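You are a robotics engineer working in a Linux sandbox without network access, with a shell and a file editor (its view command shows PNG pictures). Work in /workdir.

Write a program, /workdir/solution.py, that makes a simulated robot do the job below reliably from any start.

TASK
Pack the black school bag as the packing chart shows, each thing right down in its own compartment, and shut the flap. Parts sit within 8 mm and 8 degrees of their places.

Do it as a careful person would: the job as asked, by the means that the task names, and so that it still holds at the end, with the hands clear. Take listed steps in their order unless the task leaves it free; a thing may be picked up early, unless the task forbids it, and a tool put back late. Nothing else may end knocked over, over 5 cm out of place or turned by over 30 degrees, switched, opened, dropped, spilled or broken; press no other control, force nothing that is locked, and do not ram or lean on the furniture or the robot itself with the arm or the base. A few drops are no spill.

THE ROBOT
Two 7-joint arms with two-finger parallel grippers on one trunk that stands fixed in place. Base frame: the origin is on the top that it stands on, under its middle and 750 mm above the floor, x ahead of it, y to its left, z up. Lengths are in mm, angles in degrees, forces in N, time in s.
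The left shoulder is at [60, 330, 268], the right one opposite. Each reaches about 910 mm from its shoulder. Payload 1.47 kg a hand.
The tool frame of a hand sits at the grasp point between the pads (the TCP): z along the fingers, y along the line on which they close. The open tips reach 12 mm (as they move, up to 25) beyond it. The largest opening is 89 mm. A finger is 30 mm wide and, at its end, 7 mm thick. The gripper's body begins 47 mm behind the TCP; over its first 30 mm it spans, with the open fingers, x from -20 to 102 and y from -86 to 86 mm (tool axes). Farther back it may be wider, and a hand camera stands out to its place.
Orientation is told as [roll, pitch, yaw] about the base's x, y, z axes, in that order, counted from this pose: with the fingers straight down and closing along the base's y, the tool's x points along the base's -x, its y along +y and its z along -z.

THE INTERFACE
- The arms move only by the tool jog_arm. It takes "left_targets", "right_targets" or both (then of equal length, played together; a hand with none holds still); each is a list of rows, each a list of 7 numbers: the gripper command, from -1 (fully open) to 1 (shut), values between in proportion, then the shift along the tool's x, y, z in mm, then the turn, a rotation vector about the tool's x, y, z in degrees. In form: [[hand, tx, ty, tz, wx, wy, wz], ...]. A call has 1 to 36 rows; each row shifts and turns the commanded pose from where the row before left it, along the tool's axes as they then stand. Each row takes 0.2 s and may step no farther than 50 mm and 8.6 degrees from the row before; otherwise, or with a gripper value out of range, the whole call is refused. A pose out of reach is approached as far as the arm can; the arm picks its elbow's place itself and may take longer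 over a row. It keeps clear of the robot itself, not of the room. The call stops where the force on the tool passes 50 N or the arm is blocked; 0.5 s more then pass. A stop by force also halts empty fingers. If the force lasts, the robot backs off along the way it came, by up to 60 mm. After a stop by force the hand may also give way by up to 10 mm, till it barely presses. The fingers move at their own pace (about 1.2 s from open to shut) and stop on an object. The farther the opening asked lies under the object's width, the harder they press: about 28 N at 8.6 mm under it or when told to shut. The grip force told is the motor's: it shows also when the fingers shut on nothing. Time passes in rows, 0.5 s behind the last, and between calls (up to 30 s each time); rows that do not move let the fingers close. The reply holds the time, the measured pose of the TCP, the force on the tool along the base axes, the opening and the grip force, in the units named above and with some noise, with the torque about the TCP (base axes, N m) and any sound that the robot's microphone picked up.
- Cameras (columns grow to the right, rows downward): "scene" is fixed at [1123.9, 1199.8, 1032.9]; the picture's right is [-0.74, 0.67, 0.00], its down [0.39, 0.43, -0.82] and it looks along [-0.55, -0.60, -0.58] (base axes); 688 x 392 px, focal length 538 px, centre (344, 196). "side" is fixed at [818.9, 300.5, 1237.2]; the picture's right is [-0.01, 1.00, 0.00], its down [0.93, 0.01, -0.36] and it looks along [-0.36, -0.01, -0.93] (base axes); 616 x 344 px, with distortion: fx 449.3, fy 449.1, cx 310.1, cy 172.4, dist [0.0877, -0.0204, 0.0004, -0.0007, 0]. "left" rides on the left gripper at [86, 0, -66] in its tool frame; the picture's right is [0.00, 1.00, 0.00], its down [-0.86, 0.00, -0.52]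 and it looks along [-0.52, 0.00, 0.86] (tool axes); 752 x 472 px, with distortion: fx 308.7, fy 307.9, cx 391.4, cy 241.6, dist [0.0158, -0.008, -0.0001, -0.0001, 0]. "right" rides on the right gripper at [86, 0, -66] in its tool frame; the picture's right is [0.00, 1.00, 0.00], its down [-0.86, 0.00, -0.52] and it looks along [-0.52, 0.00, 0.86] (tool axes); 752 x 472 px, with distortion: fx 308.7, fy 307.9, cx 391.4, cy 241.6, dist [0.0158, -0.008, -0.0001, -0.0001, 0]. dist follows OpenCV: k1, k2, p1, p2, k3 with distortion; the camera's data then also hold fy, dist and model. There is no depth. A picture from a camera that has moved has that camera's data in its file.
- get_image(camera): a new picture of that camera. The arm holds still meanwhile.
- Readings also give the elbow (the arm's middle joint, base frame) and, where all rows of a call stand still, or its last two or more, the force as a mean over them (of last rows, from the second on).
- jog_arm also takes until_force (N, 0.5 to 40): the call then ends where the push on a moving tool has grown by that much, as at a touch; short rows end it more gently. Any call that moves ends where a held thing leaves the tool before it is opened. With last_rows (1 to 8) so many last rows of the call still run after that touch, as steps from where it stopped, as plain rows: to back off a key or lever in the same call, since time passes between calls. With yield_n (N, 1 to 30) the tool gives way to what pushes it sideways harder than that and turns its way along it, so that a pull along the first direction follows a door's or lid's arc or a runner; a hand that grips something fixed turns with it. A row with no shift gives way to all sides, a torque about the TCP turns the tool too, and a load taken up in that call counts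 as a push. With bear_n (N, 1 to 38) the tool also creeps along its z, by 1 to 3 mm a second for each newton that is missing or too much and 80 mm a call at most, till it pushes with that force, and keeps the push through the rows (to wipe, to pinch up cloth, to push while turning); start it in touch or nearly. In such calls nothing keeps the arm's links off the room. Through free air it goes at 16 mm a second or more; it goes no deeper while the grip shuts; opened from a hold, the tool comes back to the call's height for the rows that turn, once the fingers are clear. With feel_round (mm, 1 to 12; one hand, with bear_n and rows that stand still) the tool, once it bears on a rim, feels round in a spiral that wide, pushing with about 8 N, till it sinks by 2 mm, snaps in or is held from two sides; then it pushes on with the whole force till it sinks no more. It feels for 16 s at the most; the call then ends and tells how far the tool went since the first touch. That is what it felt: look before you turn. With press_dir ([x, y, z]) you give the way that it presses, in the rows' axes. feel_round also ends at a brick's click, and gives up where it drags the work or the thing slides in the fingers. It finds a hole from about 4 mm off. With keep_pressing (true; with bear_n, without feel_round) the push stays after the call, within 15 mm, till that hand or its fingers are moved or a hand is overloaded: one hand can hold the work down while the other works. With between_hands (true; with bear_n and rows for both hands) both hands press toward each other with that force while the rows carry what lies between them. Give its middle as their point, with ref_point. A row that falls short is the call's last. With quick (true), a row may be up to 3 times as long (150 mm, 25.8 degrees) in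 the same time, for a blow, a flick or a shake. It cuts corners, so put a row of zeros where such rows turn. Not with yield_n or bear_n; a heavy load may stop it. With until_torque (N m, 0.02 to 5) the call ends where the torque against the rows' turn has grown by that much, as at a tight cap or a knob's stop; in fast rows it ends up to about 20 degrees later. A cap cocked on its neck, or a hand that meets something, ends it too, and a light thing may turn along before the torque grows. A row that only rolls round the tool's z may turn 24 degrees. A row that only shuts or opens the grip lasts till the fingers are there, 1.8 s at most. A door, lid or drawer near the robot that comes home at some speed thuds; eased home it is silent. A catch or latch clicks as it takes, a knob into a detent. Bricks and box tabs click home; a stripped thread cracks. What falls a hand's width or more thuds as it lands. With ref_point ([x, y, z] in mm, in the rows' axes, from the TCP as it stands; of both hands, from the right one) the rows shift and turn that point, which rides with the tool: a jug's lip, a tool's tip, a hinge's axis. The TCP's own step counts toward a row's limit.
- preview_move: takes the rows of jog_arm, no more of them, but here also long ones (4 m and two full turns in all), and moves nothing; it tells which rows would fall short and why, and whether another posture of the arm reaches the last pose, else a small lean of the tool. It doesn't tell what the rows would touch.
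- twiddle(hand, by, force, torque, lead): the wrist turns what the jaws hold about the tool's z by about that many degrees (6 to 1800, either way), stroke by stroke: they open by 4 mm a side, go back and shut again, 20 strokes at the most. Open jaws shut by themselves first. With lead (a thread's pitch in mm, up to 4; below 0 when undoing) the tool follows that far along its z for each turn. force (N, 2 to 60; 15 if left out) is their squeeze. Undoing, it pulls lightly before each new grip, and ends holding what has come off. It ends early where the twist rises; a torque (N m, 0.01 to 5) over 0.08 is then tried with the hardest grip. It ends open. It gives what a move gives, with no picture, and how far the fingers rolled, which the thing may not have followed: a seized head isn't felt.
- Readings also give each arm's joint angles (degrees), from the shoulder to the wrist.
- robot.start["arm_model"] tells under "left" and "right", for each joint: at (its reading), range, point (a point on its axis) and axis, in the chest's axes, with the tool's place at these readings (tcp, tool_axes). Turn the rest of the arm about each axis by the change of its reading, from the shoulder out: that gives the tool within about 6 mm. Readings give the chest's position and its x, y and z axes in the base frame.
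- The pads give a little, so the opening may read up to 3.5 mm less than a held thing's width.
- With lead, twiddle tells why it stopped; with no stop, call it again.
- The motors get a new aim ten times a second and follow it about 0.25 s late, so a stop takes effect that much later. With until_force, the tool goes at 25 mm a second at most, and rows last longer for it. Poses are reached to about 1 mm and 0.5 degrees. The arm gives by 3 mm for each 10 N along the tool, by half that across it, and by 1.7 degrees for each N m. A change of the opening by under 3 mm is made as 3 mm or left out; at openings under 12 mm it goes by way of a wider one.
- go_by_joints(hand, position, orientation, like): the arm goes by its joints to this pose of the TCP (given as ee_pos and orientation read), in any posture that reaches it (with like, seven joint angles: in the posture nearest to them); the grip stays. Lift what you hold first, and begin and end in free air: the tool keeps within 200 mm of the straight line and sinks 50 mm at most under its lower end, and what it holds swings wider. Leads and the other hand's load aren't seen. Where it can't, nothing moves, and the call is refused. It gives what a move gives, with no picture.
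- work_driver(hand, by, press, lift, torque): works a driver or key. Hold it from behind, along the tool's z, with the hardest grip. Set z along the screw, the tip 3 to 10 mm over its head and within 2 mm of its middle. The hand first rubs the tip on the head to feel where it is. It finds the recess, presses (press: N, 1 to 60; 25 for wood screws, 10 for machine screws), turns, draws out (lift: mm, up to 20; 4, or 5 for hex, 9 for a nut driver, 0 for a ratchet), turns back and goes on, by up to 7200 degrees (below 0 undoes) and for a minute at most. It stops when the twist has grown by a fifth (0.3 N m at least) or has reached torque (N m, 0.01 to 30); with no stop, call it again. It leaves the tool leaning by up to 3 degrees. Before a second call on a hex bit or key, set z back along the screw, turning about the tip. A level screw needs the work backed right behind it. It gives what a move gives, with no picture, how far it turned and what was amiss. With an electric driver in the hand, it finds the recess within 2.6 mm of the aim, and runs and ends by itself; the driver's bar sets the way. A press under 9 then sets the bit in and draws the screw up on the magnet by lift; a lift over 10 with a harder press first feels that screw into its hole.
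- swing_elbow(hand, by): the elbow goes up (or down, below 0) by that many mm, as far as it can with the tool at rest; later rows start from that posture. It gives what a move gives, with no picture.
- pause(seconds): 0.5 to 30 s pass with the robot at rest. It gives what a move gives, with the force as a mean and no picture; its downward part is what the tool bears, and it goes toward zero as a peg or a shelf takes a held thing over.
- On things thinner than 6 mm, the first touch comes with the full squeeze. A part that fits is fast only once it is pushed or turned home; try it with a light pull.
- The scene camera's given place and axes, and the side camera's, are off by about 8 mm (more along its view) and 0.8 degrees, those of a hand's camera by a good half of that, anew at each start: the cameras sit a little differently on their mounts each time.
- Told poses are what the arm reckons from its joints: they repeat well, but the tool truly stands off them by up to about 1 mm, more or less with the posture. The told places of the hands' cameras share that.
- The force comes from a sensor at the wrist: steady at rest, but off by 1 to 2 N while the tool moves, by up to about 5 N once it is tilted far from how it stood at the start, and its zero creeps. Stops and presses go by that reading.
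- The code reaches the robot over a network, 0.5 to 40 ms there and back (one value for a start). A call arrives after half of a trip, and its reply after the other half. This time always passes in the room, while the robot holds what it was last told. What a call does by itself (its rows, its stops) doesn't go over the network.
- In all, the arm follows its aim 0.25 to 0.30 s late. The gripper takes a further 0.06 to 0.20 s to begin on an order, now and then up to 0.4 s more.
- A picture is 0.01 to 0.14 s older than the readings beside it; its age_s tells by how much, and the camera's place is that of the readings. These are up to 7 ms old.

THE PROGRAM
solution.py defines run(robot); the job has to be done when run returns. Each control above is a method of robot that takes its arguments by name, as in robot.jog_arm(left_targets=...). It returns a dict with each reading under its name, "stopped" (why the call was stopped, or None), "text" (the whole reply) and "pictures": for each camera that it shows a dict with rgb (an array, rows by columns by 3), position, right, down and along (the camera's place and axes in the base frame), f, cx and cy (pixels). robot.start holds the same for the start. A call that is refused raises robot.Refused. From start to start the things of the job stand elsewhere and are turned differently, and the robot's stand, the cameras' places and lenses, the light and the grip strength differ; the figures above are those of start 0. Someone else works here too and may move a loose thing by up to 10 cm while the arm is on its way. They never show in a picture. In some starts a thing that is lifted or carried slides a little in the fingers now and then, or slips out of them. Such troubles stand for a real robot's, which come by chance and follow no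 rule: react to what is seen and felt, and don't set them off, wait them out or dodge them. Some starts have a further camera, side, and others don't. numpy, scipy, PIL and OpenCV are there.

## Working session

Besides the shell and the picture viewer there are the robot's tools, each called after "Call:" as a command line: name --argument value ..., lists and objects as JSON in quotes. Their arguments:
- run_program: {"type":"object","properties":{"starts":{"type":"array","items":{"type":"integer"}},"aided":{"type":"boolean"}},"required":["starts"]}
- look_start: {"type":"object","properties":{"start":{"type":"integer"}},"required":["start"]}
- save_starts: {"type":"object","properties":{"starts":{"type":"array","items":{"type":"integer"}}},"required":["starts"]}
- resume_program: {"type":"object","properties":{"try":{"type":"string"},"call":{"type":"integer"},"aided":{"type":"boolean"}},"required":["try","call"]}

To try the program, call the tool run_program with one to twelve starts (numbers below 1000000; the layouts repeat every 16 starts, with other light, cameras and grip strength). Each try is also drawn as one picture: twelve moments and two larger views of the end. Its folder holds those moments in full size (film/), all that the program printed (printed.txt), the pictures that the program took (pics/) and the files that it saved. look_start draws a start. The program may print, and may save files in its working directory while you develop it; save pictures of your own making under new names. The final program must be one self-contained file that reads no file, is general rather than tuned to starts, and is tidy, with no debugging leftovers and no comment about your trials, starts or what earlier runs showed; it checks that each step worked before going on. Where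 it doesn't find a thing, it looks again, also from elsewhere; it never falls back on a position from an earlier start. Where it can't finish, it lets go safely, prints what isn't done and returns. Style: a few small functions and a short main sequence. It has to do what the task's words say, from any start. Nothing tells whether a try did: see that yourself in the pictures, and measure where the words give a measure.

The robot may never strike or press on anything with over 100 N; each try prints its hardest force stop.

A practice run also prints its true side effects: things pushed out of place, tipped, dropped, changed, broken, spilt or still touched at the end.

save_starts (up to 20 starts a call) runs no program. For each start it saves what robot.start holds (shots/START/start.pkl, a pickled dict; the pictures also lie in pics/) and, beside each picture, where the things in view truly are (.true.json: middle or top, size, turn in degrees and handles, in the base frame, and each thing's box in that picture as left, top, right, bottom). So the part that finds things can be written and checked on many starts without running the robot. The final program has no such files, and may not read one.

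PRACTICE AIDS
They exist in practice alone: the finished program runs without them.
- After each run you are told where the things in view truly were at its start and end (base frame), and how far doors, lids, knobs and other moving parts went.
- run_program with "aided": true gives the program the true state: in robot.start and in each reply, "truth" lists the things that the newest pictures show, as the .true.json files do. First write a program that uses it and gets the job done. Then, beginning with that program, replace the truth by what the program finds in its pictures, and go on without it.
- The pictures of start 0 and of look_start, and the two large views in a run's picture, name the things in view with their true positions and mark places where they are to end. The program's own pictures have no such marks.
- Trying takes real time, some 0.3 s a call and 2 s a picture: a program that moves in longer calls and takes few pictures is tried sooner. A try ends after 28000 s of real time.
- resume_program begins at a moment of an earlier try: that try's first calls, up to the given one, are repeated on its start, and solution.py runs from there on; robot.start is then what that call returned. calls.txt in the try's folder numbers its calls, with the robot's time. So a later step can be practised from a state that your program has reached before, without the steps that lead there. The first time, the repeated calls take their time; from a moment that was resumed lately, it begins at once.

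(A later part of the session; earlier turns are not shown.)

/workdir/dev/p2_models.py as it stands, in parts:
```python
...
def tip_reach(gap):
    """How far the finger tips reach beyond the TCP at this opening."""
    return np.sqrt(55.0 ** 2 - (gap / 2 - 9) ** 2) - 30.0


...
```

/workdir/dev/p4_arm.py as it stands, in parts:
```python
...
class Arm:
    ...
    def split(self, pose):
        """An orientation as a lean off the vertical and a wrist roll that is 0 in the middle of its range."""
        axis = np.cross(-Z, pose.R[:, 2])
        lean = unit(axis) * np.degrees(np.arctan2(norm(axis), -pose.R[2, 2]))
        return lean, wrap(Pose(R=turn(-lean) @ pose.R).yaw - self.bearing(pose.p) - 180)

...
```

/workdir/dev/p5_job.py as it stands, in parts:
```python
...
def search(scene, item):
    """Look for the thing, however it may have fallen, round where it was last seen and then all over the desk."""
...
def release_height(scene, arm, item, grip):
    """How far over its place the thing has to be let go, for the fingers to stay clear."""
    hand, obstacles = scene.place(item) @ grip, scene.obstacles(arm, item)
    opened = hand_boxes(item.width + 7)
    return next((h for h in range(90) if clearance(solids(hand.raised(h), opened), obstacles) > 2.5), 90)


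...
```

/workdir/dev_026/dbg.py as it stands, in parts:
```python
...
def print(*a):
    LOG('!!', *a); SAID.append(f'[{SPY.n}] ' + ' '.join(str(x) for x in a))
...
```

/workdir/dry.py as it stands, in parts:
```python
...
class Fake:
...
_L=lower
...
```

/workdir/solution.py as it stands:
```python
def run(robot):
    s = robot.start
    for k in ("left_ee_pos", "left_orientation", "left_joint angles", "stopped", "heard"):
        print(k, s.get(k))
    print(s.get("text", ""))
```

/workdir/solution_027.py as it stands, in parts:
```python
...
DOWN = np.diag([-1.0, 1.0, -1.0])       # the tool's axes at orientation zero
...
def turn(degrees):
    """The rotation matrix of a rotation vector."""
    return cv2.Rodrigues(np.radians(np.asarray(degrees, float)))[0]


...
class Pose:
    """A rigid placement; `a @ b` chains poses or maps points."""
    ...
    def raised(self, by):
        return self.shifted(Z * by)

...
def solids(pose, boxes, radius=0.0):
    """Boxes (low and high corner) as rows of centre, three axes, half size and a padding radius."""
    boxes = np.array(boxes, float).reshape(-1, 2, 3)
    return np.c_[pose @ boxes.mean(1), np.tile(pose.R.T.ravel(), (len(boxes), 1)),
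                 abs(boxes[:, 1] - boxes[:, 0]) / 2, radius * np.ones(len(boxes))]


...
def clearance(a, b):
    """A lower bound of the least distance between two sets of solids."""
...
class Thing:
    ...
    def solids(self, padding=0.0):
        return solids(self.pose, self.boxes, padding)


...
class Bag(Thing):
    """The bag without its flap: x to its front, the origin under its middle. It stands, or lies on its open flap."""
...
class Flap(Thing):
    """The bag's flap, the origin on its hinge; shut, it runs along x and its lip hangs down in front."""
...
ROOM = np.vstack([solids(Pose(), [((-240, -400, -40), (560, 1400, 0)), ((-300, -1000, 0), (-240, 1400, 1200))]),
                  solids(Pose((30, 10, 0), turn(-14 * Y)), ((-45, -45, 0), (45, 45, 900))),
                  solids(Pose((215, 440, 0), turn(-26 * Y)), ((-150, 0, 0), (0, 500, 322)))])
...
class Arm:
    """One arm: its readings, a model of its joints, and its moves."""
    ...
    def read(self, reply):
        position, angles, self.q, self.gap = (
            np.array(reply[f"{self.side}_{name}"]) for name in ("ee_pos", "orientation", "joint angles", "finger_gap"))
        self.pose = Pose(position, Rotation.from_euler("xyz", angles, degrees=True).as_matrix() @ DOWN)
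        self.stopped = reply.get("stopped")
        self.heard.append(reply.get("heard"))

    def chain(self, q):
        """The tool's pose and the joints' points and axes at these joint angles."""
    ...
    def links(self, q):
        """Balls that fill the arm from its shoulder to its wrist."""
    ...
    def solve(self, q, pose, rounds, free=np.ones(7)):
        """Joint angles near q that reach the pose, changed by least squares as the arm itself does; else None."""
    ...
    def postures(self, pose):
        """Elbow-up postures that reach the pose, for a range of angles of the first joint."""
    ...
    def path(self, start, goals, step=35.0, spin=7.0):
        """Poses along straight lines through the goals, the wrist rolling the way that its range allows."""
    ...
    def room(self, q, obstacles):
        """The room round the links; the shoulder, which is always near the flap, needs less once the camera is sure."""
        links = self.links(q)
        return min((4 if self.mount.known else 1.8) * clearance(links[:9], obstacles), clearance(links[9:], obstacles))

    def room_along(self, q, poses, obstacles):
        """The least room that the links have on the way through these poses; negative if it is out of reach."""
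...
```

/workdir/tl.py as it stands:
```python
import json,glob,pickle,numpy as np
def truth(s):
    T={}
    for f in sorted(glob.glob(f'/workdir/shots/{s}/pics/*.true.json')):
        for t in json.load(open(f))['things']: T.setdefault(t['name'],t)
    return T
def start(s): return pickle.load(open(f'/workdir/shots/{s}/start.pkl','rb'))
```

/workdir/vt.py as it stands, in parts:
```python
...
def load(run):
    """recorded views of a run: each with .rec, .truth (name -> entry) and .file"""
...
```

```bash
cd /workdir && cp solution_027.py solution.py && cat > sh2.py <<'EOF'
import pickle, re, glob
exec(open('solution_027.py').read())
class R: start = pickle.load(open('shots/148/start.pkl','rb'))
arm = Arm(R, 'left'); bag = Bag(); bag.pose = Pose((306,202,0), turn(Z*-12)); flap = Flap(bag)
np.set_printoptions(precision=1, suppress=True, linewidth=200)
q=np.array([37.3, 13.8, -106.1, 130.2, 79.8, 112.2, 47.4]); tool=arm.chain(q)[0]
print(arm.limits.T)
for step in (50,10):
  q1=q
  for h in range(0,201,step):
    q1=arm.solve(q1,tool.raised(-h),6)
    if h%50==0 or h==130: print(h,q1,round(clearance(arm.links(q1)[:9],flap.solids()),1), arm.chain(q1)[1][3])
print(arm.chain(np.array([-2.3,27.4,-65,132.2,83.2,115.2,28]))[1][3])
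EOF
python3 sh2.py; grep -h -B3 -A2 leant runs/021_start62/log.txt runs/026_start85/log.txt | cut -c1-330; cat km.py | head -60
```

```text
[[-170. -111. -170.   25. -170.  -90. -170.]
 [ 170.  113.  170.  166.  170.  173.  170.]]
0 [  37.3   13.8 -106.1  130.2   79.8  112.2   47.4] 9.6 [135.  336.4 556.1]
50 [ 14.8  10.8 -81.2 132.3  77.5 107.   40.9] 9.9 [134.  364.3 554.4]
100 [  2.7  22.  -70.4 132.8  81.5 113.1  32.6] -1.2 [188.6 373.6 533.1]
150 [ -4.2  31.4 -63.2 132.2  84.7 116.5  25.5] -21.1 [229.1 389.6 505.8]
200 [ -9.5  39.9 -56.8 130.5  87.6 118.5  19.5] -37.0 [260.1 408.2 474.3]
0 [  37.3   13.8 -106.1  130.2   79.8  112.2   47.4] 9.6 [135.  336.4 556.1]
50 [ 14.2  10.2 -80.5 132.3  77.2 106.4  41. ] 9.9 [131.3 365.5 554.9]
100 [  2.8  22.3 -70.7 132.8  81.6 113.3  32.6] -1.4 [189.6 373.3 532.6]
130 [ -1.6  28.  -66.1 132.6  83.5 115.6  28.2] -13.8 [215.  382.5 516.8]
150 [ -4.1  31.6 -63.3 132.2  84.7 116.7  25.5] -21.2 [229.8 389.4 505.4]
200 [ -9.4  40.1 -57.  130.5  87.7 118.7  19.4] -37.1 [260.7 407.9 473.8]
[212.7 383.9 518. ]
     T flowered pencil case -> [432.0, 557.0, 83.0] -135.0 1 
  [107] 228.4 jog_ L [443.4, 547.0, 145.9] [0.5, -67.8, 134.5] F[-0.5, -0.2, 0.4] gap 54.1 q[-7, 33, 2, 102, -47, 100, -33] ['stopped in row 11 (left hand): the force on the tool changed by as much as was asked; the ']
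  [108] 229.6 jog_ L [443.4, 547.0, 145.9] [0.5, -67.8, 134.5] F[-0.8, 0.0, 0.0] gap 71.9 q[-7, 33, 2, 102, -47, 100, -33] 
  [109] 230.8 jog_ L [482.5, 507.5, 169.1] [0.5, -67.7, 134.5] F[-1.0, -0.1, -0.1] gap 71.9 q[-3, 37, 4, 91, -44, 107, -35] ['the left upper arm leant on something, up to 5 N']
  [110] 232.3 jog_ L [482.2, 507.9, 329.9] [0.5, -67.7, 134.5] F[-1.2, 0.0, -0.1] gap 71.9 q[0, 27, 2, 81, -49, 121, -50] 
  [111] 233.5 jog_ L [482.5, 507.8, 330.3] [0.4, -67.7, 134.6] F[-0.8, 0.0, -0.2] gap 88.8 q[0, 27, 2, 81, -49, 122, -50] 
--
recognise school bag True [342.5 200.   -0. ] [ 0.  -0.  12.2] ['4:0.79'] err [ 4.5  8.  -0. ] yaw 102.0 tilt 0
  [5] 20.8 go_b L [356.5, 263.5, 324.5] [0.0, 12.2, 87.2] F[0.0, 0.1, 0.2] gap 88.9/0 q[6, -35, -2, 133, 11, 82, -90] 
  [7] 31.9 go_b L [368.8, 236.3, 326.9] [0.0, 0.1, -167.6] F[0.4, 0.2, 0.0] gap 88.9/0 q[-8, -33, 19, 129, 10, 83, 19] 
  [9] 41.1 go_b L [337.1, 189.6, 321.5] [-0.1, 16.8, -112.7] F[0.2, 0.1, 0.1] gap 88.9/0 q[-10, -40, 36, 131, 5, 83, 86] ['the left upper arm leant on something, up to 4 N']
     T school bag -> [338.0, 196.0, 87.0] 100.0 0 
     T school bag flap -> [202.0, 173.0, 240.0] None None 150.0
  [11] 49.2 go_b L [481.5, 332.5, 444.8] [0.2, -29.8, -134.8] F[0.4, 0.3, -0.3] gap 88.9/0 q[-12, 16, 0, 62, 20, 126, 42] ['the left upper arm leant on something, up to 7 N']
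  [12] 55.4 go_b R [371.4, 162.3, 326.3] [0.1, 0.0, 102.4] F[-0.4, 0.4, -0.1] gap 88.9/0 q[58, 22, -1, 72, 0, 86, 135] 
  [14] 58.5 go_b R [352.9, 177.1, 326.6] [0.0, 7.9, 172.4] F[-0.3, 0.3, 0.1] gap 88.9/0 q[62, 20, 2, 76, -8, 82, 72] 
--
  [18] 67.3 go_b R [468.1, 59.4, 378.8] [0.1, -42.2, 129.3] F[0.0, 0.1, 0.0] gap 88.9/0 q[29, 21, -3, 74, 42, 96, 77] 
calibrated 0.97 [337.3 194.9   0. ] [ 0.  -0.  11.2] err [-0.7 -1.1  0. ] yaw 100.0 tilt 0 [ 8.  -1.2 -5.6  0.4 -0.4  0.4] [-1.1  5.5 10.1 -0.2  0.5 -1.1]
  [19] 69.0 jog_ L [481.3, 332.4, 444.7] [0.1, -29.8, -134.8] F[0.3, 0.0, -0.1] gap 88.9/0 q[-12, 16, 0, 62, 20, 126, 42] 
  [20] 76.7 go_b L [405.9, 535.5, 343.1] [0.3, -2.1, -145.1] F[-0.1, 0.0, -0.1] gap 88.9/0 q[-8, -14, -20, 111, -4, 84, 8] ['the left upper arm leant on something, up to 8 N']
  [22] 85.0 go_b L [370.3, 490.8, 343.6] [-0.1, 12.0, -105.0] F[0.1, -0.2, 0.1] gap 88.9/0 q[-10, -32, -8, 129, -15, 77, 60] 
recognise teal flask True [294.  563.7  82.3] [0.  0.2 2.1] ['21:0.64', '23:0.82'] err [-1.   1.7  0.3] yaw 89.0 tilt 0
exec(open('/workdir/vt.py').read())
C=[]
for run in ('014_start0','014_start3','014_start8','014_start9','012_start1'):
    A=[v for v in load(run) if 'look_round' in v.rec['stack']][:14]; n=0
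    for a in A:
        bag,flap,items=world(a); t=items[2]
        if a.rec['side']=='left' and abs((bag.pose.inv()@t.pose.p)[1])>170 and norm(t.pose.p[:2]-a.rec['told'][0][:2])<170 and n<4:
            v=a.get(); n+=1; t.inside=grid((1,.1),(1,.1),(1,.05))*(t.size/2-3)
            P=t.inside@t.pose.R.T; P=P[P[:,2]>P[:,2].max()-.5]
            c=sample(v.colour,v.pixels(v.pose.inv()@(t.pose.p+P))[0][None])[0]; C.append(c)
C=np.vstack(C).astype(np.float32); t=make_items()[1]; print(len(C),likeness(C,t).mean())
for k in (6,8,10):
    _,l,cen=cv2.kmeans(C*np.float32([1,1,.1]),k,None,(3,100,1e-4),5,cv2.KMEANS_PP_CENTERS); t.colours=cen/np.float32([1,1,.1])
    print(k,likeness(C,t).mean(),[(*np.round(c.astype(float),2).tolist(),round(float((l==i).mean()),2)) for i,c in enumerate(t.colours)])
```

```bash
cd /workdir && cat > sh3.py <<'EOF'
import pickle, re, glob
exec(open('solution_027.py').read())
class R: start = pickle.load(open('shots/148/start.pkl','rb'))
arm = Arm(R, 'left'); bag = Bag(); bag.pose = Pose((306,202,0), turn(Z*-12)); flap = Flap(bag); arm.mount.known=True
np.set_printoptions(precision=1, suppress=True, linewidth=200)
P=Pose((428.3,521,339.3),Rotation.from_euler('xyz',[0.6,-83.2,-45.2],degrees=True).as_matrix()@DOWN)
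ob=np.vstack([ROOM,bag.solids(),flap.solids()])
poses=arm.path(P,[P,P.raised(-200)],50,12)
print([p.p[2] for p in poses])
for q in arm.postures(P):
    print(q, round(arm.room_along(q,poses,ob),1))
    q1=q
    for p in poses:
        q1=arm.solve(q1,p,6)
        if q1 is None: break
        print('     ',q1,round(arm.room(q1,ob),1))
EOF
python3 sh3.py | head -80
```

```text
[np.float64(339.3), np.float64(299.3), np.float64(259.3), np.float64(219.3), np.float64(179.3), np.float64(139.3)]
[-61.9  -3.4  -1.7 130.8  73.3 100.   50. ] -100.0
      [-61.9  -3.4  -1.7 130.8  73.3 100.   50. ] -195.7
      [-61.8   0.7  -1.5 132.5  72.7  98.1  44.4] -195.5
      [-61.6   5.5  -1.4 133.4  72.3  96.3  39. ] -195.2
      [-61.5  11.   -1.2 133.6  72.2  94.4  33.6] -195.0
      [-61.3  17.1  -1.1 132.9  72.2  92.7  28.5] -194.8
      [-61.2  23.6  -0.9 131.5  72.3  91.   23.7] -194.5
[-36.9  -3.8 -26.1 130.9  72.5  98.6  50.4] -100.0
      [-36.9  -3.8 -26.1 130.9  72.5  98.6  50.4] -134.7
      [-37.    0.8 -26.4 132.5  72.9  98.4  44.4] -135.0
      [-37.2   6.2 -26.5 133.3  73.6  98.5  38.4] -135.5
      [-37.5  12.3 -26.2 133.3  74.6  98.8  32.5] -136.7
      [-38.1  18.9 -25.6 132.6  75.8  99.2  26.9] -138.4
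      [-38.8  25.8 -24.5 131.   77.2  99.5  21.7] -140.9
[-86.9  -3.7  22.7 130.7  74.1 101.3  49.6] -100.0
      [-86.9  -3.7  22.7 130.7  74.1 101.3  49.6] -203.6
      [-86.6   0.8  23.4 132.5  72.6  97.9  44.5] -203.9
      [-86.1   6.   23.7 133.6  71.1  94.1  39.6] -204.2
      [-85.5  11.9  23.8 133.9  69.7  90.2  34.8] -204.7
      [-84.7  18.4  23.4 133.4  68.4  86.4  30.4] -205.2
      [-83.7  25.3  22.7 132.1  67.2  82.9  26.2] -205.7
[-11.9  -5.4 -50.2 131.1  71.2  96.3  51. ] -100.0
      [-11.9  -5.4 -50.2 131.1  71.2  96.3  51. ] -30.4
      [-12.    1.2 -51.6 132.5  73.1  98.9  44.2] -30.7
      [-12.9   8.9 -51.9 133.1  75.6 102.2  37.5] -35.0
      [-14.6  17.1 -50.7 133.   78.1 105.5  31.1] -52.5
      [-17.   25.  -48.4 132.2  80.6 108.1  25.3] -97.0
      [-19.6  32.6 -45.4 130.6  82.9 109.9  20.2] -133.4
[-23.9  -4.4 -38.7 131.   71.9  97.6  50.6] -100.0
      [-23.9  -4.4 -38.7 131.   71.9  97.6  50.6] -85.5
      [-24.1   0.9 -39.4 132.5  73.   98.6  44.3] -86.1
      [-24.5   7.2 -39.6 133.2  74.4 100.1  38. ] -87.9
      [-25.4  14.1 -39.1 133.2  76.2 101.8  31.8] -95.0
      [-26.6  21.4 -37.8 132.4  78.1 103.4  26.1] -115.9
      [-28.1  28.8 -36.  130.8  80.1 104.7  20.9] -134.6
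[-49.9  -3.5 -13.5 130.9  72.9  99.3  50.2] -100.0
      [-49.9  -3.5 -13.5 130.9  72.9  99.3  50.2] -172.5
      [-49.9   0.7 -13.5 132.5  72.8  98.3  44.4] -172.5
      [-49.9   5.7 -13.4 133.4  72.9  97.3  38.7] -172.4
      [-49.9  11.3 -13.2 133.5  73.3  96.4  33.1] -172.5
      [-50.   17.5 -12.9 132.8  73.9  95.6  27.7] -172.8
      [-50.3  24.2 -12.4 131.3  74.6  94.9  22.7] -173.3
[  0.1  -7.5 -61.3 131.2  69.9  94.2  51.6] -100.0
      [  0.1  -7.5 -61.3 131.2  69.9  94.2  51.6] 33.4
      [  0.8   1.7 -64.6 132.4  73.4  99.5  44.1] 37.6
      [ -1.1  12.6 -64.8 132.9  77.5 106.   36.7] 26.9
      [ -5.2  21.9 -61.6 132.8  80.8 110.7  30.3] -37.9
      [ -9.2  29.8 -57.3 132.   83.4 113.6  24.6] -94.8
      [-12.9  37.  -53.  130.5  85.9 115.3  19.7] -142.9
[ 13.1 -13.2 -72.1 131.6  66.7  88.9  53.4] -100.0
      [ 13.1 -13.2 -72.1 131.6  66.7  88.9  53.4] 40.1
      [ 20.5   5.8 -85.6 132.5  75.6 103.1  43.2] 37.6
      [  4.1  15.9 -71.1 132.7  79.2 109.3  36.1] 34.1
      [ -1.7  24.7 -65.8 132.7  82.3 113.6  29.9] -38.3
      [ -6.5  32.2 -60.6 131.9  84.8 116.1  24.4] -97.0
      [-10.5  39.1 -55.7 130.5  87.1 117.7  19.6] -146.7
[-111.9   -5.    46.9  130.6   75.2  103.4   49.1] -100.0
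      [-111.9   -5.    46.9  130.6   75.2  103.4   49.1] -157.1
      [-111.6    1.1   48.5  132.6   72.3   97.4   44.6] -158.1
      [-110.5    8.2   49.1  133.8   69.3   90.9   40.5] -161.0
      [-108.7   15.9   48.3  134.3   66.1   84.4   36.8] -165.9
      [-106.3   23.7   46.4  134.1   63.2   78.5   33.3] -172.0
      [-103.7   31.3   43.7  133.    60.5   73.6   30.1] -178.2
[  38.1   13.1 -106.6  130.2   79.6  111.6   47.6] 28.9
      [  38.1   13.1 -106.6  130.2   79.6  111.6   47.6] 38.5
      [ 32.7  -6.3 -94.2 133.   69.6  92.5  46.1] 37.2
      [  46.7  -17.3 -105.7  134.5   63.8   82.3   43.7] 42.5
      [  53.9  -25.4 -112.3  135.2   59.6   75.2   40.8] 47.5
      [  59.6  -32.5 -118.3  135.    56.1   69.8   37.8] 43.1
      [  64.3  -39.2 -123.6  134.    53.    65.4   34.8] 28.9
```

```bash
cd /workdir && cat > sh4.py <<'EOF'
import re,glob,numpy as np
rows=[]
for f in sorted(glob.glob('runs/02[1-6]_start*/log.txt')):
    for l in open(f):
        m=re.search(r'\[(\d+)\] [\d.]+ jog_ ([LR]) .* q\[(.*?)\]',l)
        if m:
            q=np.array(m.group(3).split(','),float); rows.append((round(np.hypot(q[1],abs(q[2])-90)),f[5:17],m.group(1),m.group(2),q[:4].tolist()))
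d=np.array([r[0] for r in rows]); print(len(d),[(t,int((d<t).sum())) for t in (10,20,25,30,35,40,50)])
for r in sorted(rows)[:25]: print(r)
EOF
python3 sh4.py; grep -h "blocked" runs/02*/log.txt | cut -c1-260 | head; (time python3 dry.py 0 1 2 3 4 5) 2>&1 | cut -c1-250; nproc
```

```text
4542 [(10, 0), (20, 55), (25, 74), (30, 119), (35, 193), (40, 281), (50, 404)]
(11, '026_start85/', '348', 'R', [-48.0, -5.0, 80.0, 131.0])
(12, '025_start79/', '213', 'L', [56.0, -11.0, -85.0, 129.0])
(12, '026_start92/', '154', 'L', [58.0, -12.0, -87.0, 128.0])
(13, '024_start72/', '182', 'L', [56.0, -11.0, -84.0, 129.0])
(13, '024_start72/', '183', 'L', [56.0, -11.0, -84.0, 129.0])
(13, '025_start79/', '122', 'L', [55.0, -12.0, -84.0, 129.0])
(13, '025_start79/', '212', 'L', [56.0, -11.0, -84.0, 129.0])
(13, '026_start92/', '155', 'L', [57.0, -12.0, -86.0, 128.0])
(13, '026_start94/', '291', 'R', [-44.0, 5.0, 78.0, 128.0])
(14, '022_start40/', '121', 'L', [55.0, -12.0, -83.0, 129.0])
(14, '025_start79/', '121', 'L', [55.0, -12.0, -83.0, 129.0])
(15, '022_start40/', '122', 'L', [55.0, -13.0, -83.0, 129.0])
(15, '026_start84/', '268', 'R', [-37.0, -15.0, 93.0, 96.0])
(15, '026_start84/', '271', 'R', [-34.0, -15.0, 91.0, 100.0])
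(15, '026_start84/', '280', 'R', [-36.0, -15.0, 93.0, 102.0])
(15, '026_start84/', '281', 'R', [-36.0, -15.0, 93.0, 102.0])
(15, '026_start84/', '284', 'R', [-36.0, -15.0, 93.0, 102.0])
(15, '026_start84/', '297', 'R', [-31.0, -15.0, 90.0, 96.0])
(15, '026_start84/', '309', 'R', [-28.0, -15.0, 87.0, 104.0])
(15, '026_start84/', '310', 'R', [-28.0, -15.0, 87.0, 104.0])
(15, '026_start84/', '314', 'R', [-28.0, -15.0, 87.0, 104.0])
(15, '026_start94/', '292', 'R', [-48.0, -2.0, 75.0, 129.0])
(16, '021_start56/', '121', 'L', [56.0, -14.0, -83.0, 129.0])
(16, '021_start56/', '122', 'L', [56.0, -14.0, -83.0, 129.0])
(16, '025_start78/', '127', 'L', [53.0, -13.0, -81.0, 130.0])
start 0 te 41 re 0 fl 0 pe 0 gr 5 be 17 wh 17 do 37 Done.
   calls 196 cpu 12 worst 7 ['feel', 'take', 'relocate'] []
start 1 te 36 re 0 fl 0 pe 0 gr 5 be 17 wh 17 do 40 Done.
   calls 197 cpu 9 worst 4 ['__init__', 'take', 'relocate'] []
start 2 te 32 re 2 fl 0 pe 0 gr 5 be 17 wh 17 do 37 Done.
   calls 221 cpu 9 worst 10 ['let_go', 'set_down', 'relocate'] []
start 3 te 32 re 0 fl 0 pe 0 gr 5 be 17 wh 17 do 37 Done.
   calls 196 cpu 8 worst 7 ['enter', 'enter', 'face'] []
start 4 te 36 re 0 fl 0 pe 0 gr 5 be 21 wh 21 do 40 Done.
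   calls 195 cpu 23 worst 9 ['carry', 'insert', 'pack'] []
start 5 te 41 re 2 fl 0 pe 0 gr 5 be 17 wh 17 do 37 Done.
   calls 220 cpu 23 worst 7 ['enter', 'enter', 'face'] [('left', array([   6.,  -17.,    0.,  117.,    0.,   80., -174.]), ['rise', 'survey', 'prepare']), ('right', array([ 33.,  46.,  67.,  38., -46., 112., -31.]), ['rise', 'survey', 'prepare'])]

real	1m24.675s
user	1m24.714s
sys	0m0.096s
2
```

```bash
cd /workdir && sed -n 300,429p runs/028_start156/calls.txt | awk '{printf "%s:%s:%s ",$1,$2,substr($4,1,2)}'; echo; ls runs/028_start156/pics | grep png | tail -75 | paste -sd' '
```

```text
300:527.5:jo 301:529.9:go 302:529.9:ge 303:532.7:go 304:532.7:ge 305:540.0:go 306:541.6:jo 307:541.6:ge 308:542.8:jo 309:542.8:ge 310:545.6:jo 311:547.1:jo 312:548.5:jo 313:552.8:jo 314:552.8:ge 315:552.9:ge 316:554.3:jo 317:557.1:jo 318:557.1:ge 319:557.2:ge 320:559.0:jo 321:561.3:jo 322:563.7:jo 323:563.7:ge 324:563.7:ge 325:565.4:jo 326:568.1:jo 327:568.1:ge 328:568.2:ge 329:570.3:jo 330:572.1:jo 331:574.5:jo 332:574.5:ge 333:574.5:ge 334:576.3:jo 335:578.7:jo 336:580.2:jo 337:580.2:ge 338:580.3:ge 339:581.9:jo 340:584.7:jo 341:584.7:ge 342:584.8:ge 343:586.7:jo 344:588.9:jo 345:591.2:jo 346:591.2:ge 347:591.3:ge 348:593.1:jo 349:595.9:jo 350:595.9:ge 351:596.0:ge 352:598.2:jo 353:600.3:jo 354:602.6:jo 355:602.6:ge 356:602.7:ge 357:604.2:jo 358:607.0:jo 359:607.0:ge 360:607.1:ge 361:609.1:jo 362:611.0:jo 363:613.4:jo 364:613.4:ge 365:613.4:ge 366:615.8:jo 367:618.1:jo 368:619.6:jo 369:619.7:ge 370:619.7:ge 371:621.4:jo 372:624.1:jo 373:624.1:ge 374:624.2:ge 375:626.0:jo 376:628.2:jo 377:630.5:jo 378:633.1:jo 379:640.1:jo 380:641.1:jo 381:642.4:jo 382:643.8:jo 383:644.7:jo 384:646.3:jo 385:648.5:go 386:648.5:ge 387:651.3:go 388:651.4:ge 389:655.0:go 390:655.0:ge 391:656.5:go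 392:656.5:ge 393:675.5:jo 394:677.3:go 395:677.4:ge 396:680.3:go 397:680.3:ge 398:692.2:go 399:693.7:jo 400:693.7:ge 401:695.1:jo 402:695.1:ge 403:697.9:jo 404:699.2:jo 405:700.5:jo 406:704.7:jo 407:704.7:ge 408:704.8:ge 409:706.4:jo 410:709.1:jo 411:709.2:ge 412:709.2:ge 413:711.1:jo 414:714.4:jo 415:717.0:jo 416:718.1:jo 417:719.7:jo 418:721.0:jo 419:722.7:jo 420:722.7:ge 421:722.8:ge 422:723.4:ge 423:724.4:jo 424:727.9:go 425:729.2:jo 426:738.2:jo 427:739.5:jo 428:740.9:jo 429:740.9:ge 
257_right.png 262_left.png 263_right.png 266_left.png 267_right.png 276_left.png 277_right.png 280_right.png 282_right.png 286_right.png 288_right.png 293_left.png 294_right.png 297_left.png 298_right.png 307_left.png 308_right.png 311_right.png 313_right.png 317_right.png 319_right.png 324_left.png 325_right.png 328_left.png 329_right.png 338_left.png 339_right.png 342_right.png 344_right.png 347_right.png 349_right.png 355_left.png 356_right.png 359_left.png 360_right.png 364_left.png 365_right.png 368_left.png 369_right.png 373_left.png 374_right.png 378_left.png 379_right.png 383_left.png 384_right.png 388_left.png 389_right.png 392_left.png 393_right.png 397_left.png 398_right.png 401_left.png 402_right.png 407_left.png 408_right.png 412_left.png 413_right.png 416_left.png 417_right.png 430_right.png 432_right.png 434_right.png 436_right.png 439_right.png 441_right.png 445_right.png 447_right.png 452_left.png 453_right.png 456_left.png 457_right.png 465_left.png 466_right.png 467_left.png 475_left.png
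```

```bash
cd /workdir && cat > sh5.py <<'EOF'
exec(open('sh3.py').read().split('poses=')[0])
q0=np.array([37.3, 13.8, -106.1, 130.2, 79.8, 112.2, 47.4])
for d in range(-12,19,3):
    q=arm.solve(q0+np.eye(7)[0]*d,P,25,np.arange(7)>0)
    out=[]
    for step in (50,35,25,17,8):
        poses=arm.path(P,[P,P.raised(-200)],step,12); q1=q
        for p in poses:
            q1=q1 if q1 is None else arm.solve(q1,p,6)
        out.append(None if q1 is None else round(q1[0]))
    print(d,q,out)
EOF
python3 sh5.py; python3 -c "
from PIL import Image, ImageDraw
n=['355_left','356_right','359_left','360_right','368_left','369_right','456_left','457_right','416_left']
W=Image.new('RGB',(3*600,3*377))
for i,k in enumerate(n):
    im=Image.open(f'runs/028_start156/pics/{k}.png').convert('RGB').resize((600,377)); ImageDraw.Draw(im).text((5,5),k,fill='yellow'); W.paste(im,((i%3)*600,(i//3)*377))
W.save('view156.png')
"
```

```text
-12 [  25.3   32.3 -101.9  129.8   89.4  129.7   45.9] [-3, -3, -3, -2, -2]
-9 [  28.3   25.4 -101.9  129.8   85.7  123.2   46.2] [-6, -6, -6, -5, -5]
-6 [  31.3   20.2 -102.8  130.    83.1  118.3   46.6] [-9, -8, -8, -7, -7]
-3 [  34.3   16.2 -104.2  130.1   81.1  114.6   47.1] [-11, -10, -9, -9, -9]
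0 [  37.3   13.8 -106.1  130.2   79.8  112.2   47.4] [-9, -10, -10, -9, -9]
3 [  40.3   11.6 -108.3  130.4   78.8  110.2   47.8] [63, 63, 64, 64, 65]
6 [  43.3   10.1 -110.6  130.3   78.   108.7   48.1] [64, 64, 65, 65, 65]
9 [  46.3    8.9 -113.1  130.4   77.4  107.5   48.3] [65, 65, 66, 66, 67]
12 [  49.3    8.  -115.7  130.4   77.   106.7   48.5] [66, 66, 67, 67, 68]
15 [  52.3    7.3 -118.5  130.5   76.6  106.    48.7] [67, 68, 68, 69, 69]
18 [  55.3    6.6 -121.1  130.5   76.2  105.2   48.8] [69, 69, 70, 70, 70]
```

View /workdir/view156.png

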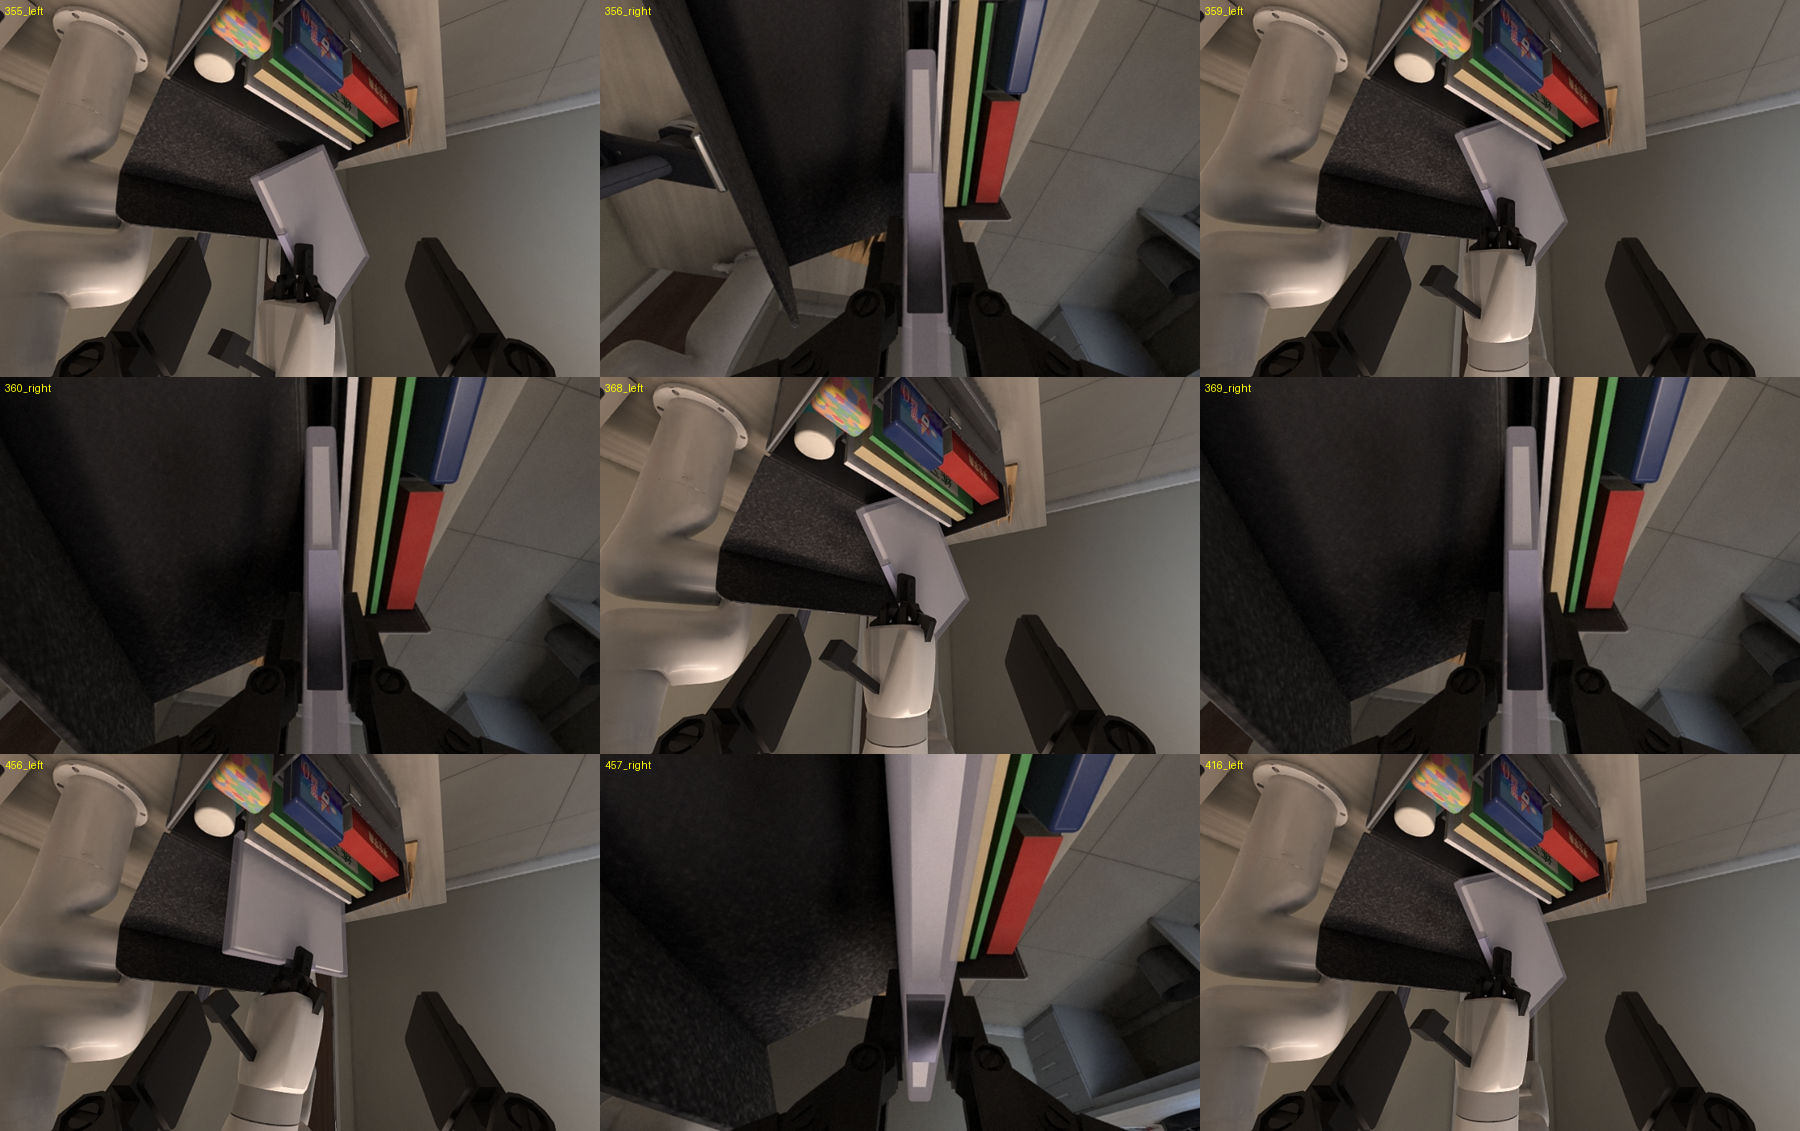

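```bash
cd /workdir && cat dev/p3_vision.py | sed -n '/^def follow/,/^def recognise/p'; sed -n '/^def recognise/,$p' dev/p3_vision.py; grep -n "^def \|^class \|    def " dev/p3_vision.py
```

```text
def follow(views, thing, others, steps, freedom, axes=np.eye(3)):
    """Fit the thing where it is thought to be, or one of these steps away if clearly better; gives the support."""
    expected, results = thing.pose, []
    for handicap in (0, 0.1):
        thing.pose = expected
        if handicap:
            sweep(views, thing, others, steps, axes)
        fit(views, {thing: freedom}, others)
        results.append((support(views, thing, others) - handicap, thing.pose))
    thing.pose = max(results, key=lambda result: result[0])[1]
    return support(views, thing, others)


def coverage(views, maps, spots, points, weights):
    """How well the pictures show a thing's colours at these points round each spot."""
    shown = [view.pixels(view.pose.inv() @ (spots[:, None] + points)) for view in views]
    shares = [np.where(seen, sample(likely, at), 0.2) @ weights for likely, (at, seen) in zip(maps, shown)]
    return np.mean(shares, 0).clip(0)


def guesses(views, maps, thing, rest):
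    """The best places on the desk, by colour, for the thing when it rests that way."""
    spots = grid((160, 5), (560, 5), 0) + (390, 200, rest.p[2])
    widened = [cv2.dilate(likely, np.ones((31, 31))) for likely in maps]
    spots = spots[coverage(views, widened, spots, Z * thing.marks(rest.R)[0][:, 2].mean(), [1]) > 0.5]
    if not len(spots):
        return
    turns = [turn(Z * yaw) @ rest.R for yaw in range(-88, 90, 4)]
    scores = np.array([coverage(views, maps, spots, *thing.marks(R)) for R in turns])
    while scores.max() > 0.35:
        way, spot = np.unravel_index(scores.argmax(), scores.shape)
        yield Pose(spots[spot], turns[way])
        scores[:, norm(spots - spots[spot], axis=1) < 25] = 0


def borders(view, likely, angle):
    """A half-size map of the straight edges that face this way and have the likely colours behind them."""
    c, s = np.cos(angle), np.sin(angle)
    across, along = (norm(a * view.slopes[0] + b * view.slopes[1], axis=2) for a, b in ((c, s), (-s, c)))
    crisp = (across - 2 * along).clip(0) ** 2
    within, beyond = (np.roll(likely, (round(k * s), round(k * c)), (0, 1)) for k in (4, -4))
    edges = cv2.dilate(np.float32(crisp / (crisp + 3) * within ** 0.5 * (1 - 0.8 * beyond)), np.ones((3, 3)))
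    stroke = cv2.line(np.zeros((17, 17)), *[(round(8 - k * s), round(8 + k * c)) for k in (8, -8)], 1)
    return cv2.filter2D(edges, -1, stroke / stroke.sum())[::2, ::2] ** 2


def rim_scores(view, table, half, places, turns):
    """How well the rims of a slab at many poses lie on the borders, which the table holds for 16 directions."""
    corners, axes = half * [(0, 1, 1), (0, -1, 1), (0, -1, -1), (0, 1, -1)], turns.as_matrix()
    rims = np.linspace(corners, np.roll(corners, -1, 0), 13, axis=1)[:, 1::2]
    eye, middles = (view.pose.p - places)[:, None] @ axes, rims.mean(1)
    facing = np.sign(eye[..., :1])
    outermost = -facing * np.sign(((eye - middles) * middles).sum(-1, keepdims=True)) * half * X
    points = places[:, None, None] + (rims + outermost[:, :, None]) @ axes.swapaxes(1, 2)[:, None]
    at, seen = view.pixels(view.pose.inv() @ points)
    run = (at[:, :, -1] - at[:, :, 0]) * facing
    way = np.rint(np.arctan2(run[..., :1], -run[..., 1:]) * 8 / np.pi).astype(int)
    column, row = np.moveaxis((at / 2 + 0.5).astype(int) * seen[..., None], -1, 0)
    return (np.where(seen, table[way, row, column], 0.1).mean(2) * np.minimum(1, norm(run, axis=2) / 50)).mean(1)


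def tumbles(views, maps, thing, middle):
    """The likeliest poses of the thing at any height and slant round that spot, bred from random ones."""
    spots = grid((216, 12), (216, 12), (108, 12)) + np.r_[middle[:2], 120]
    coloured = coverage(views, [cv2.dilate(likely, np.ones((31, 31))) for likely in maps], spots, np.zeros((1, 3)), [1])
    sharp = [[borders(view, likely, way * np.pi / 8) for way in range(16)] for view, likely in zip(views, maps)]
    dice = np.random.default_rng(0)
    places, turns = dice.choice(spots[np.argsort(-coloured)[:3000]], 12000), Rotation.random(12000, dice)
    for reach, size in ((30, 19), (22, 13), (16, 9), (11, 7), (8, 5), (5, 3), (3, 1)):
        tables = [np.array([cv2.GaussianBlur(cv2.dilate(m, np.ones((size, size))), (0, 0), size / 3) for m in ways])
                  for ways in sharp]
        scores = np.zeros(len(places))
        for spread in [0] + [reach] * (3 + 50 // reach):
            shift, twist = dice.normal(0, spread, (2, len(places), 3))
            child = places + shift / 2.5, Rotation.from_rotvec(twist / 4, degrees=True) * turns
            new = sum(rim_scores(view, table, thing.size / 2, *child) for view, table in zip(views, tables))
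            better = new >= scores
            places[better], turns[better], scores[better] = child[0][better], child[1][better], new[better]
        fittest = np.argsort(-scores)[:len(scores) // 2]
        places, turns = places[fittest], turns[fittest]
    poses = [Pose(*pair) for pair in zip(places, turns.as_matrix())]
    while poses:
        likes = thing.likes(poses[0])
        yield likes[0]
        poses = [pose for pose in poses if not any(pose.near(like, 20, 14) for like in likes)]


def recognise(views, thing, others, fallen_near=None):
def recognise(views, thing, others, fallen_near=None):
    """Search the pictures for the thing by its colours and edges, where no other is; tells whether it was found."""
    known, maps = thing.pose, [likeness(view.colour, thing.telling) for view in views]
    rivals = [other for other in others if other.pose and other is not thing and isinstance(thing, Item)]
    taken = np.vstack([ROOM] + [rival.solids() for rival in rivals])

    def overlap(pose):
        return -clearance(solids(pose, thing.boxes), taken)

    def best_free(poses, count, handicap):
        return [(handicap, pose) for pose in islice((pose for pose in poses if overlap(pose) < 12), count)]
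    candidates = [(1.0, known)] * bool(known)
    for rest, count, handicap in zip(thing.rests, (3, 2, 1), (0.9, 0.9, 0.7)):
        candidates += best_free(guesses(views, maps, thing, rest), count, handicap)
    steps, freedom, leeway = [grid((6, 1.5), (6, 1.5), 0, 0, 0, (3, 1))], thing.freedom, 8 if thing.handled else 4
    if fallen_near is not None:
        candidates += best_free(tumbles(views, maps, thing, fallen_near), 6, 0.9)
        steps, freedom = [grid(*[(2 * k, k)] * 3, *[(k, k / 2)] * 3) for k in (5, 2)], thing.freedom / 30
    best, merit = None, 0.3
    for handicap, thing.pose in candidates:
        sweep(views, thing, others, grid((24, 3), (24, 3), 0, 0, 0, (9, 1.5)), spread=2.5)
        for finer in steps:
            sweep(views, thing, others, finer)
        fit(views, {thing: freedom}, others)
        colours = coverage(views, maps, thing.pose.p[None], *thing.marks(thing.pose.R))[0]
        score = handicap * support(views, thing, others) * min(1, colours) ** 0.5
        if score > merit and overlap(thing.pose) < leeway:
            best, merit = thing.pose, score
    thing.pose = known
    if best:
        thing.pose = thing.likes(best)[0] if thing.handled else best
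    return best is not None
7:class Mount:
10:    def __init__(self):
15:class View:
18:    def __init__(self, picture, mount, blockers):
34:    def pose(self):
37:    def pixels(self, local):
45:def likeness(colour, palette):
52:def sample(image, at):
57:class Outline:
60:    def __init__(self, view, thing, others, reach):
94:    def profiles(self, line, shade):
100:    def peaks(self):
106:    def misses(self, spread):
115:    def borne_out(self):
125:    def votes(self, shifts, spread):
136:def sweep(views, thing, others, steps, axes=np.eye(3), spread=1.5):
145:def line_up(view, thing, others):
152:def fit(views, freedoms, others, spreads=(3, 2, 1.5, 1, 1), calibrate=False):
191:def support(views, thing, others):
197:def follow(views, thing, others, steps, freedom, axes=np.eye(3)):
210:def coverage(views, maps, spots, points, weights):
217:def guesses(views, maps, thing, rest):
232:def borders(view, likely, angle):
243:def rim_scores(view, table, half, places, turns):
258:def tumbles(views, maps, thing, middle):
284:def recognise(views, thing, others, fallen_near=None):
290:    def overlap(pose):
293:    def best_free(poses, count, handicap):
```

```bash
cd /workdir && cat > dry4.py <<'EOF'
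import sys; ARGS=sys.argv[1:]; sys.argv=['x']
exec(open('/workdir/dry.py').read().split("if __name__")[0])
VERB=False
def lower(s,h,a):
    g=h.grip; tip=g@(0,0,tip_reach(h.item.width))
    print(h.item.name[:2],f"h{release_height(s,h.arm,h.item,h.grip)} s{tip[1]:.0f} l{np.degrees(np.arcsin(g.R[1,2])):.0f}",end=' | '); return _L(s,h,a)
for n in map(int,ARGS):
    R=Fake(n); t0=time.time(); print('start',n,end=' '); run(R); print('   calls',R.n,'cpu',round(time.time()-t0),'worst',R.worst[0],R.worst[3][:3],flush=True)
EOF
(python3 dry4.py 0 1 2 3 4 5 6 7 > d4a.txt &  python3 dry4.py 8 9 10 11 12 13 14 15 > d4b.txt; wait); cat d4a.txt d4b.txt | cut -c1-220
```

```text
start 0 te h41 s0 l-14 | re h0 s0 l0 | fl h0 s0 l-0 | pe h0 s-0 l14 | gr h5 s0 l0 | be h17 s0 l0 | wh h17 s0 l0 | do h37 s0 l0 | Done.
   calls 196 cpu 15 worst 7 ['feel', 'take', 'relocate']
start 1 te h36 s-0 l-0 | re h0 s0 l0 | fl h0 s-0 l-0 | pe h0 s-0 l14 | gr h5 s0 l0 | be h17 s0 l0 | wh h17 s0 l0 | do h40 s-0 l14 | Done.
   calls 197 cpu 10 worst 4 ['__init__', 'take', 'relocate']
start 2 te h32 s0 l0 | re h2 s0 l-14 | fl h0 s0 l0 | pe h0 s-0 l14 | gr h5 s0 l0 | be h17 s0 l0 | wh h17 s0 l0 | do h37 s0 l0 | Done.
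   calls 221 cpu 10 worst 10 ['let_go', 'set_down', 'relocate']
start 3 te h32 s0 l0 | re h0 s0 l0 | fl h0 s-0 l0 | pe h0 s-0 l14 | gr h5 s0 l0 | be h17 s0 l0 | wh h17 s0 l0 | do h37 s0 l0 | Done.
   calls 196 cpu 10 worst 7 ['enter', 'enter', 'face']
start 4 te h36 s-0 l-0 | re h0 s0 l0 | fl h0 s0 l0 | pe h0 s-0 l14 | gr h5 s0 l0 | be h21 s-0 l14 | wh h21 s-0 l14 | do h40 s-0 l14 | Done.
   calls 195 cpu 26 worst 9 ['carry', 'insert', 'pack']
start 5 te h41 s-0 l14 | re h2 s0 l-14 | fl h0 s0 l-0 | pe h0 s-0 l14 | gr h5 s0 l0 | be h17 s0 l0 | wh h17 s0 l0 | do h37 s0 l0 | Done.
   calls 220 cpu 34 worst 7 ['enter', 'enter', 'face']
start 6 te h36 s-0 l0 | re h0 s0 l0 | fl h0 s0 l-0 | pe h0 s-0 l14 | gr h5 s0 l0 | be h17 s0 l0 | wh h17 s0 l0 | do h37 s0 l0 | Done.
   calls 196 cpu 15 worst 6 ['feel', 'take', 'relocate']
start 7 te h41 s-0 l14 | re h0 s0 l0 | fl h0 s-0 l0 | pe h0 s-0 l14 | gr h5 s0 l0 | be h17 s0 l0 | wh h17 s0 l0 | do h37 s0 l0 | Done.
   calls 196 cpu 8 worst 7 ['carry', 'set_down', 'relocate']
start 8 te h41 s-0 l14 | re h0 s0 l0 | fl h0 s0 l-0 | pe h0 s-0 l14 | gr h5 s0 l0 | be h17 s0 l0 | wh h17 s0 l0 | do h40 s0 l-14 | Done.
   calls 196 cpu 11 worst 5 ['carry', 'set_down', 'relocate']
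start 9 te h41 s0 l-14 | re h0 s0 l0 | fl h0 s-0 l-0 | pe h0 s-0 l14 | gr h5 s0 l0 | be h21 s-0 l14 | wh h21 s-0 l14 | do h40 s-0 l14 | Done.
   calls 195 cpu 18 worst 8 ['feel', 'take', 'relocate']
start 10 te h32 s0 l0 | re h0 s0 l0 | fl h0 s0 l0 | pe h0 s-0 l14 | gr h5 s0 l0 | be h17 s0 l0 | wh h17 s0 l0 | do h37 s0 l0 | Done.
   calls 194 cpu 8 worst 5 ['let_go', 'set_down', 'relocate']
start 11 te h36 s-0 l-0 | re h0 s0 l0 | fl h0 s-0 l0 | pe h0 s-0 l14 | gr h5 s0 l0 | be h17 s0 l0 | wh h17 s0 l0 | do h40 s-0 l14 | Done.
   calls 195 cpu 13 worst 7 ['__init__', 'take', 'relocate']
start 12 te h32 s0 l0 | re h2 s0 l-14 | fl h0 s-0 l0 | pe h0 s-0 l27 | gr h5 s0 l0 | be h17 s0 l0 | wh h17 s0 l0 | do h37 s0 l0 | Done.
   calls 222 cpu 22 worst 7 ['enter', 'enter', 'face']
start 13 te h32 s0 l0 | re h0 s0 l0 | fl h0 s0 l0 | pe h0 s-0 l14 | gr h5 s0 l0 | be h17 s0 l0 | wh h17 s0 l0 | do h37 s0 l0 | Done.
   calls 196 cpu 12 worst 9 ['enter', 'enter', 'face']
start 14 te h41 s-0 l14 | re h0 s0 l0 | fl h0 s0 l-0 | pe h0 s-0 l14 | gr h5 s0 l0 | be h17 s0 l0 | wh h17 s0 l0 | do h37 s0 l0 | Done.
   calls 194 cpu 11 worst 5 ['let_go', 'set_down', 'relocate']
start 15 te h32 s0 l0 | re h0 s0 l0 | fl h0 s-0 l0 | pe h0 s-0 l14 | gr h5 s0 l0 | be h17 s0 l0 | wh h17 s0 l0 | do h37 s0 l0 | Done.
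   calls 196 cpu 11 worst 8 ['let_go', 'set_down', 'relocate']
```

```bash
cd /workdir && cat > solution.py <<'EOF'
def run(robot):
    s = robot.start
    for k in ("right_ee_pos", "right_orientation", "right_finger_gap", "right_finger_force", "right_contact_force", "right_wrist_torque", "stopped", "heard"):
        print(k, s.get(k), end="; ")
    r = robot.get_image(camera="scene")
    print([{k: v for k, v in x.items() if k != "box"} for x in r.get("truth", []) if "document" in x["name"]])
EOF
```

```text
(no output)
```

Call:
resume_program --try "028_start156" --call 311 --aided true

```text
start 156: the program ran to its end; ended at 547 s after 1 calls; force stops 0; side effects: sb case is still touched; picture: runs/035_start156/film.png
truly, at the start (base frame, mm): school bag middle [351.0, 198.0, 87.0], turned 103.0 degrees; frosted document case middle [278.0, -123.0, 89.0], turned 80.0 degrees; white magazine middle [325.0, -131.0, 86.0], turned 80.0 degrees; beige reading book middle [372.0, -139.0, 83.0], turned 80.0 degrees; green exercise book middle [419.0, -148.0, 80.0], turned 80.0 degrees; red dictionary middle [360.0, 506.0, 54.0], turned 94.0 degrees; small pencil tin middle [467.0, -156.0, 88.0], turned 80.0 degrees; small teal flask middle [290.0, 574.0, 82.0], turned 94.0 degrees; flowered pencil case middle [439.0, 520.0, 20.0], turned -176.0 degrees; school bag flap middle [217.0, 165.0, 240.0], turned to 150.0 degrees (shut 0.0, open 150.0); book rack middle [372.0, -139.0, 28.0], turned 80.0 degrees
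truly, at the end (base frame, mm): school bag middle [382.0, 198.0, 87.0], turned 103.0 degrees; frosted document case middle [277.0, -123.0, 89.0], turned 80.0 degrees; white magazine middle [368.0, 163.0, 84.0], turned 103.0 degrees; beige reading book middle [390.0, 167.0, 81.0], turned 104.0 degrees; green exercise book middle [411.0, 170.0, 78.0], turned 103.0 degrees; red dictionary middle [455.0, 134.0, 90.0], turned 103.0 degrees; small pencil tin middle [427.0, 253.0, 86.0], turned 104.0 degrees; small teal flask middle [329.0, 308.0, 84.0], turned 114.0 degrees; flowered pencil case middle [383.0, 323.0, 85.0], turned 103.0 degrees; book rack middle [372.0, -139.0, 28.0], turned 80.0 degrees; school bag flap middle [248.0, 165.0, 240.0], turned to 150.0 degrees (shut 0.0, open 150.0); school things tray middle [374.0, 522.0, 6.0], turned 94.0 degrees
truly, parts that move: school bag flap turns from 0 (shut) to 150 (open) degrees: 150 at the start, 150 to 150 on the way, 150 at the end
right_ee_pos [277.1, -122.7, 172.4]; right_orientation [-0.4, 0.1, -100.3]; right_finger_gap 18.0; right_finger_force 27.7; right_contact_force [0.4, -0.4, 0.4]; right_wrist_torque [0.04, 0.01, 0.04]; stopped None; heard None; [{'name': 'frosted document case', 'centre': [277.0, -123.0, 89.0], 'size': [228.0, 18.0, 162.0], 'yaw': 80.0, 'tilt': 0, 'foot_top_z': [8.0, 170.0]}]
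```

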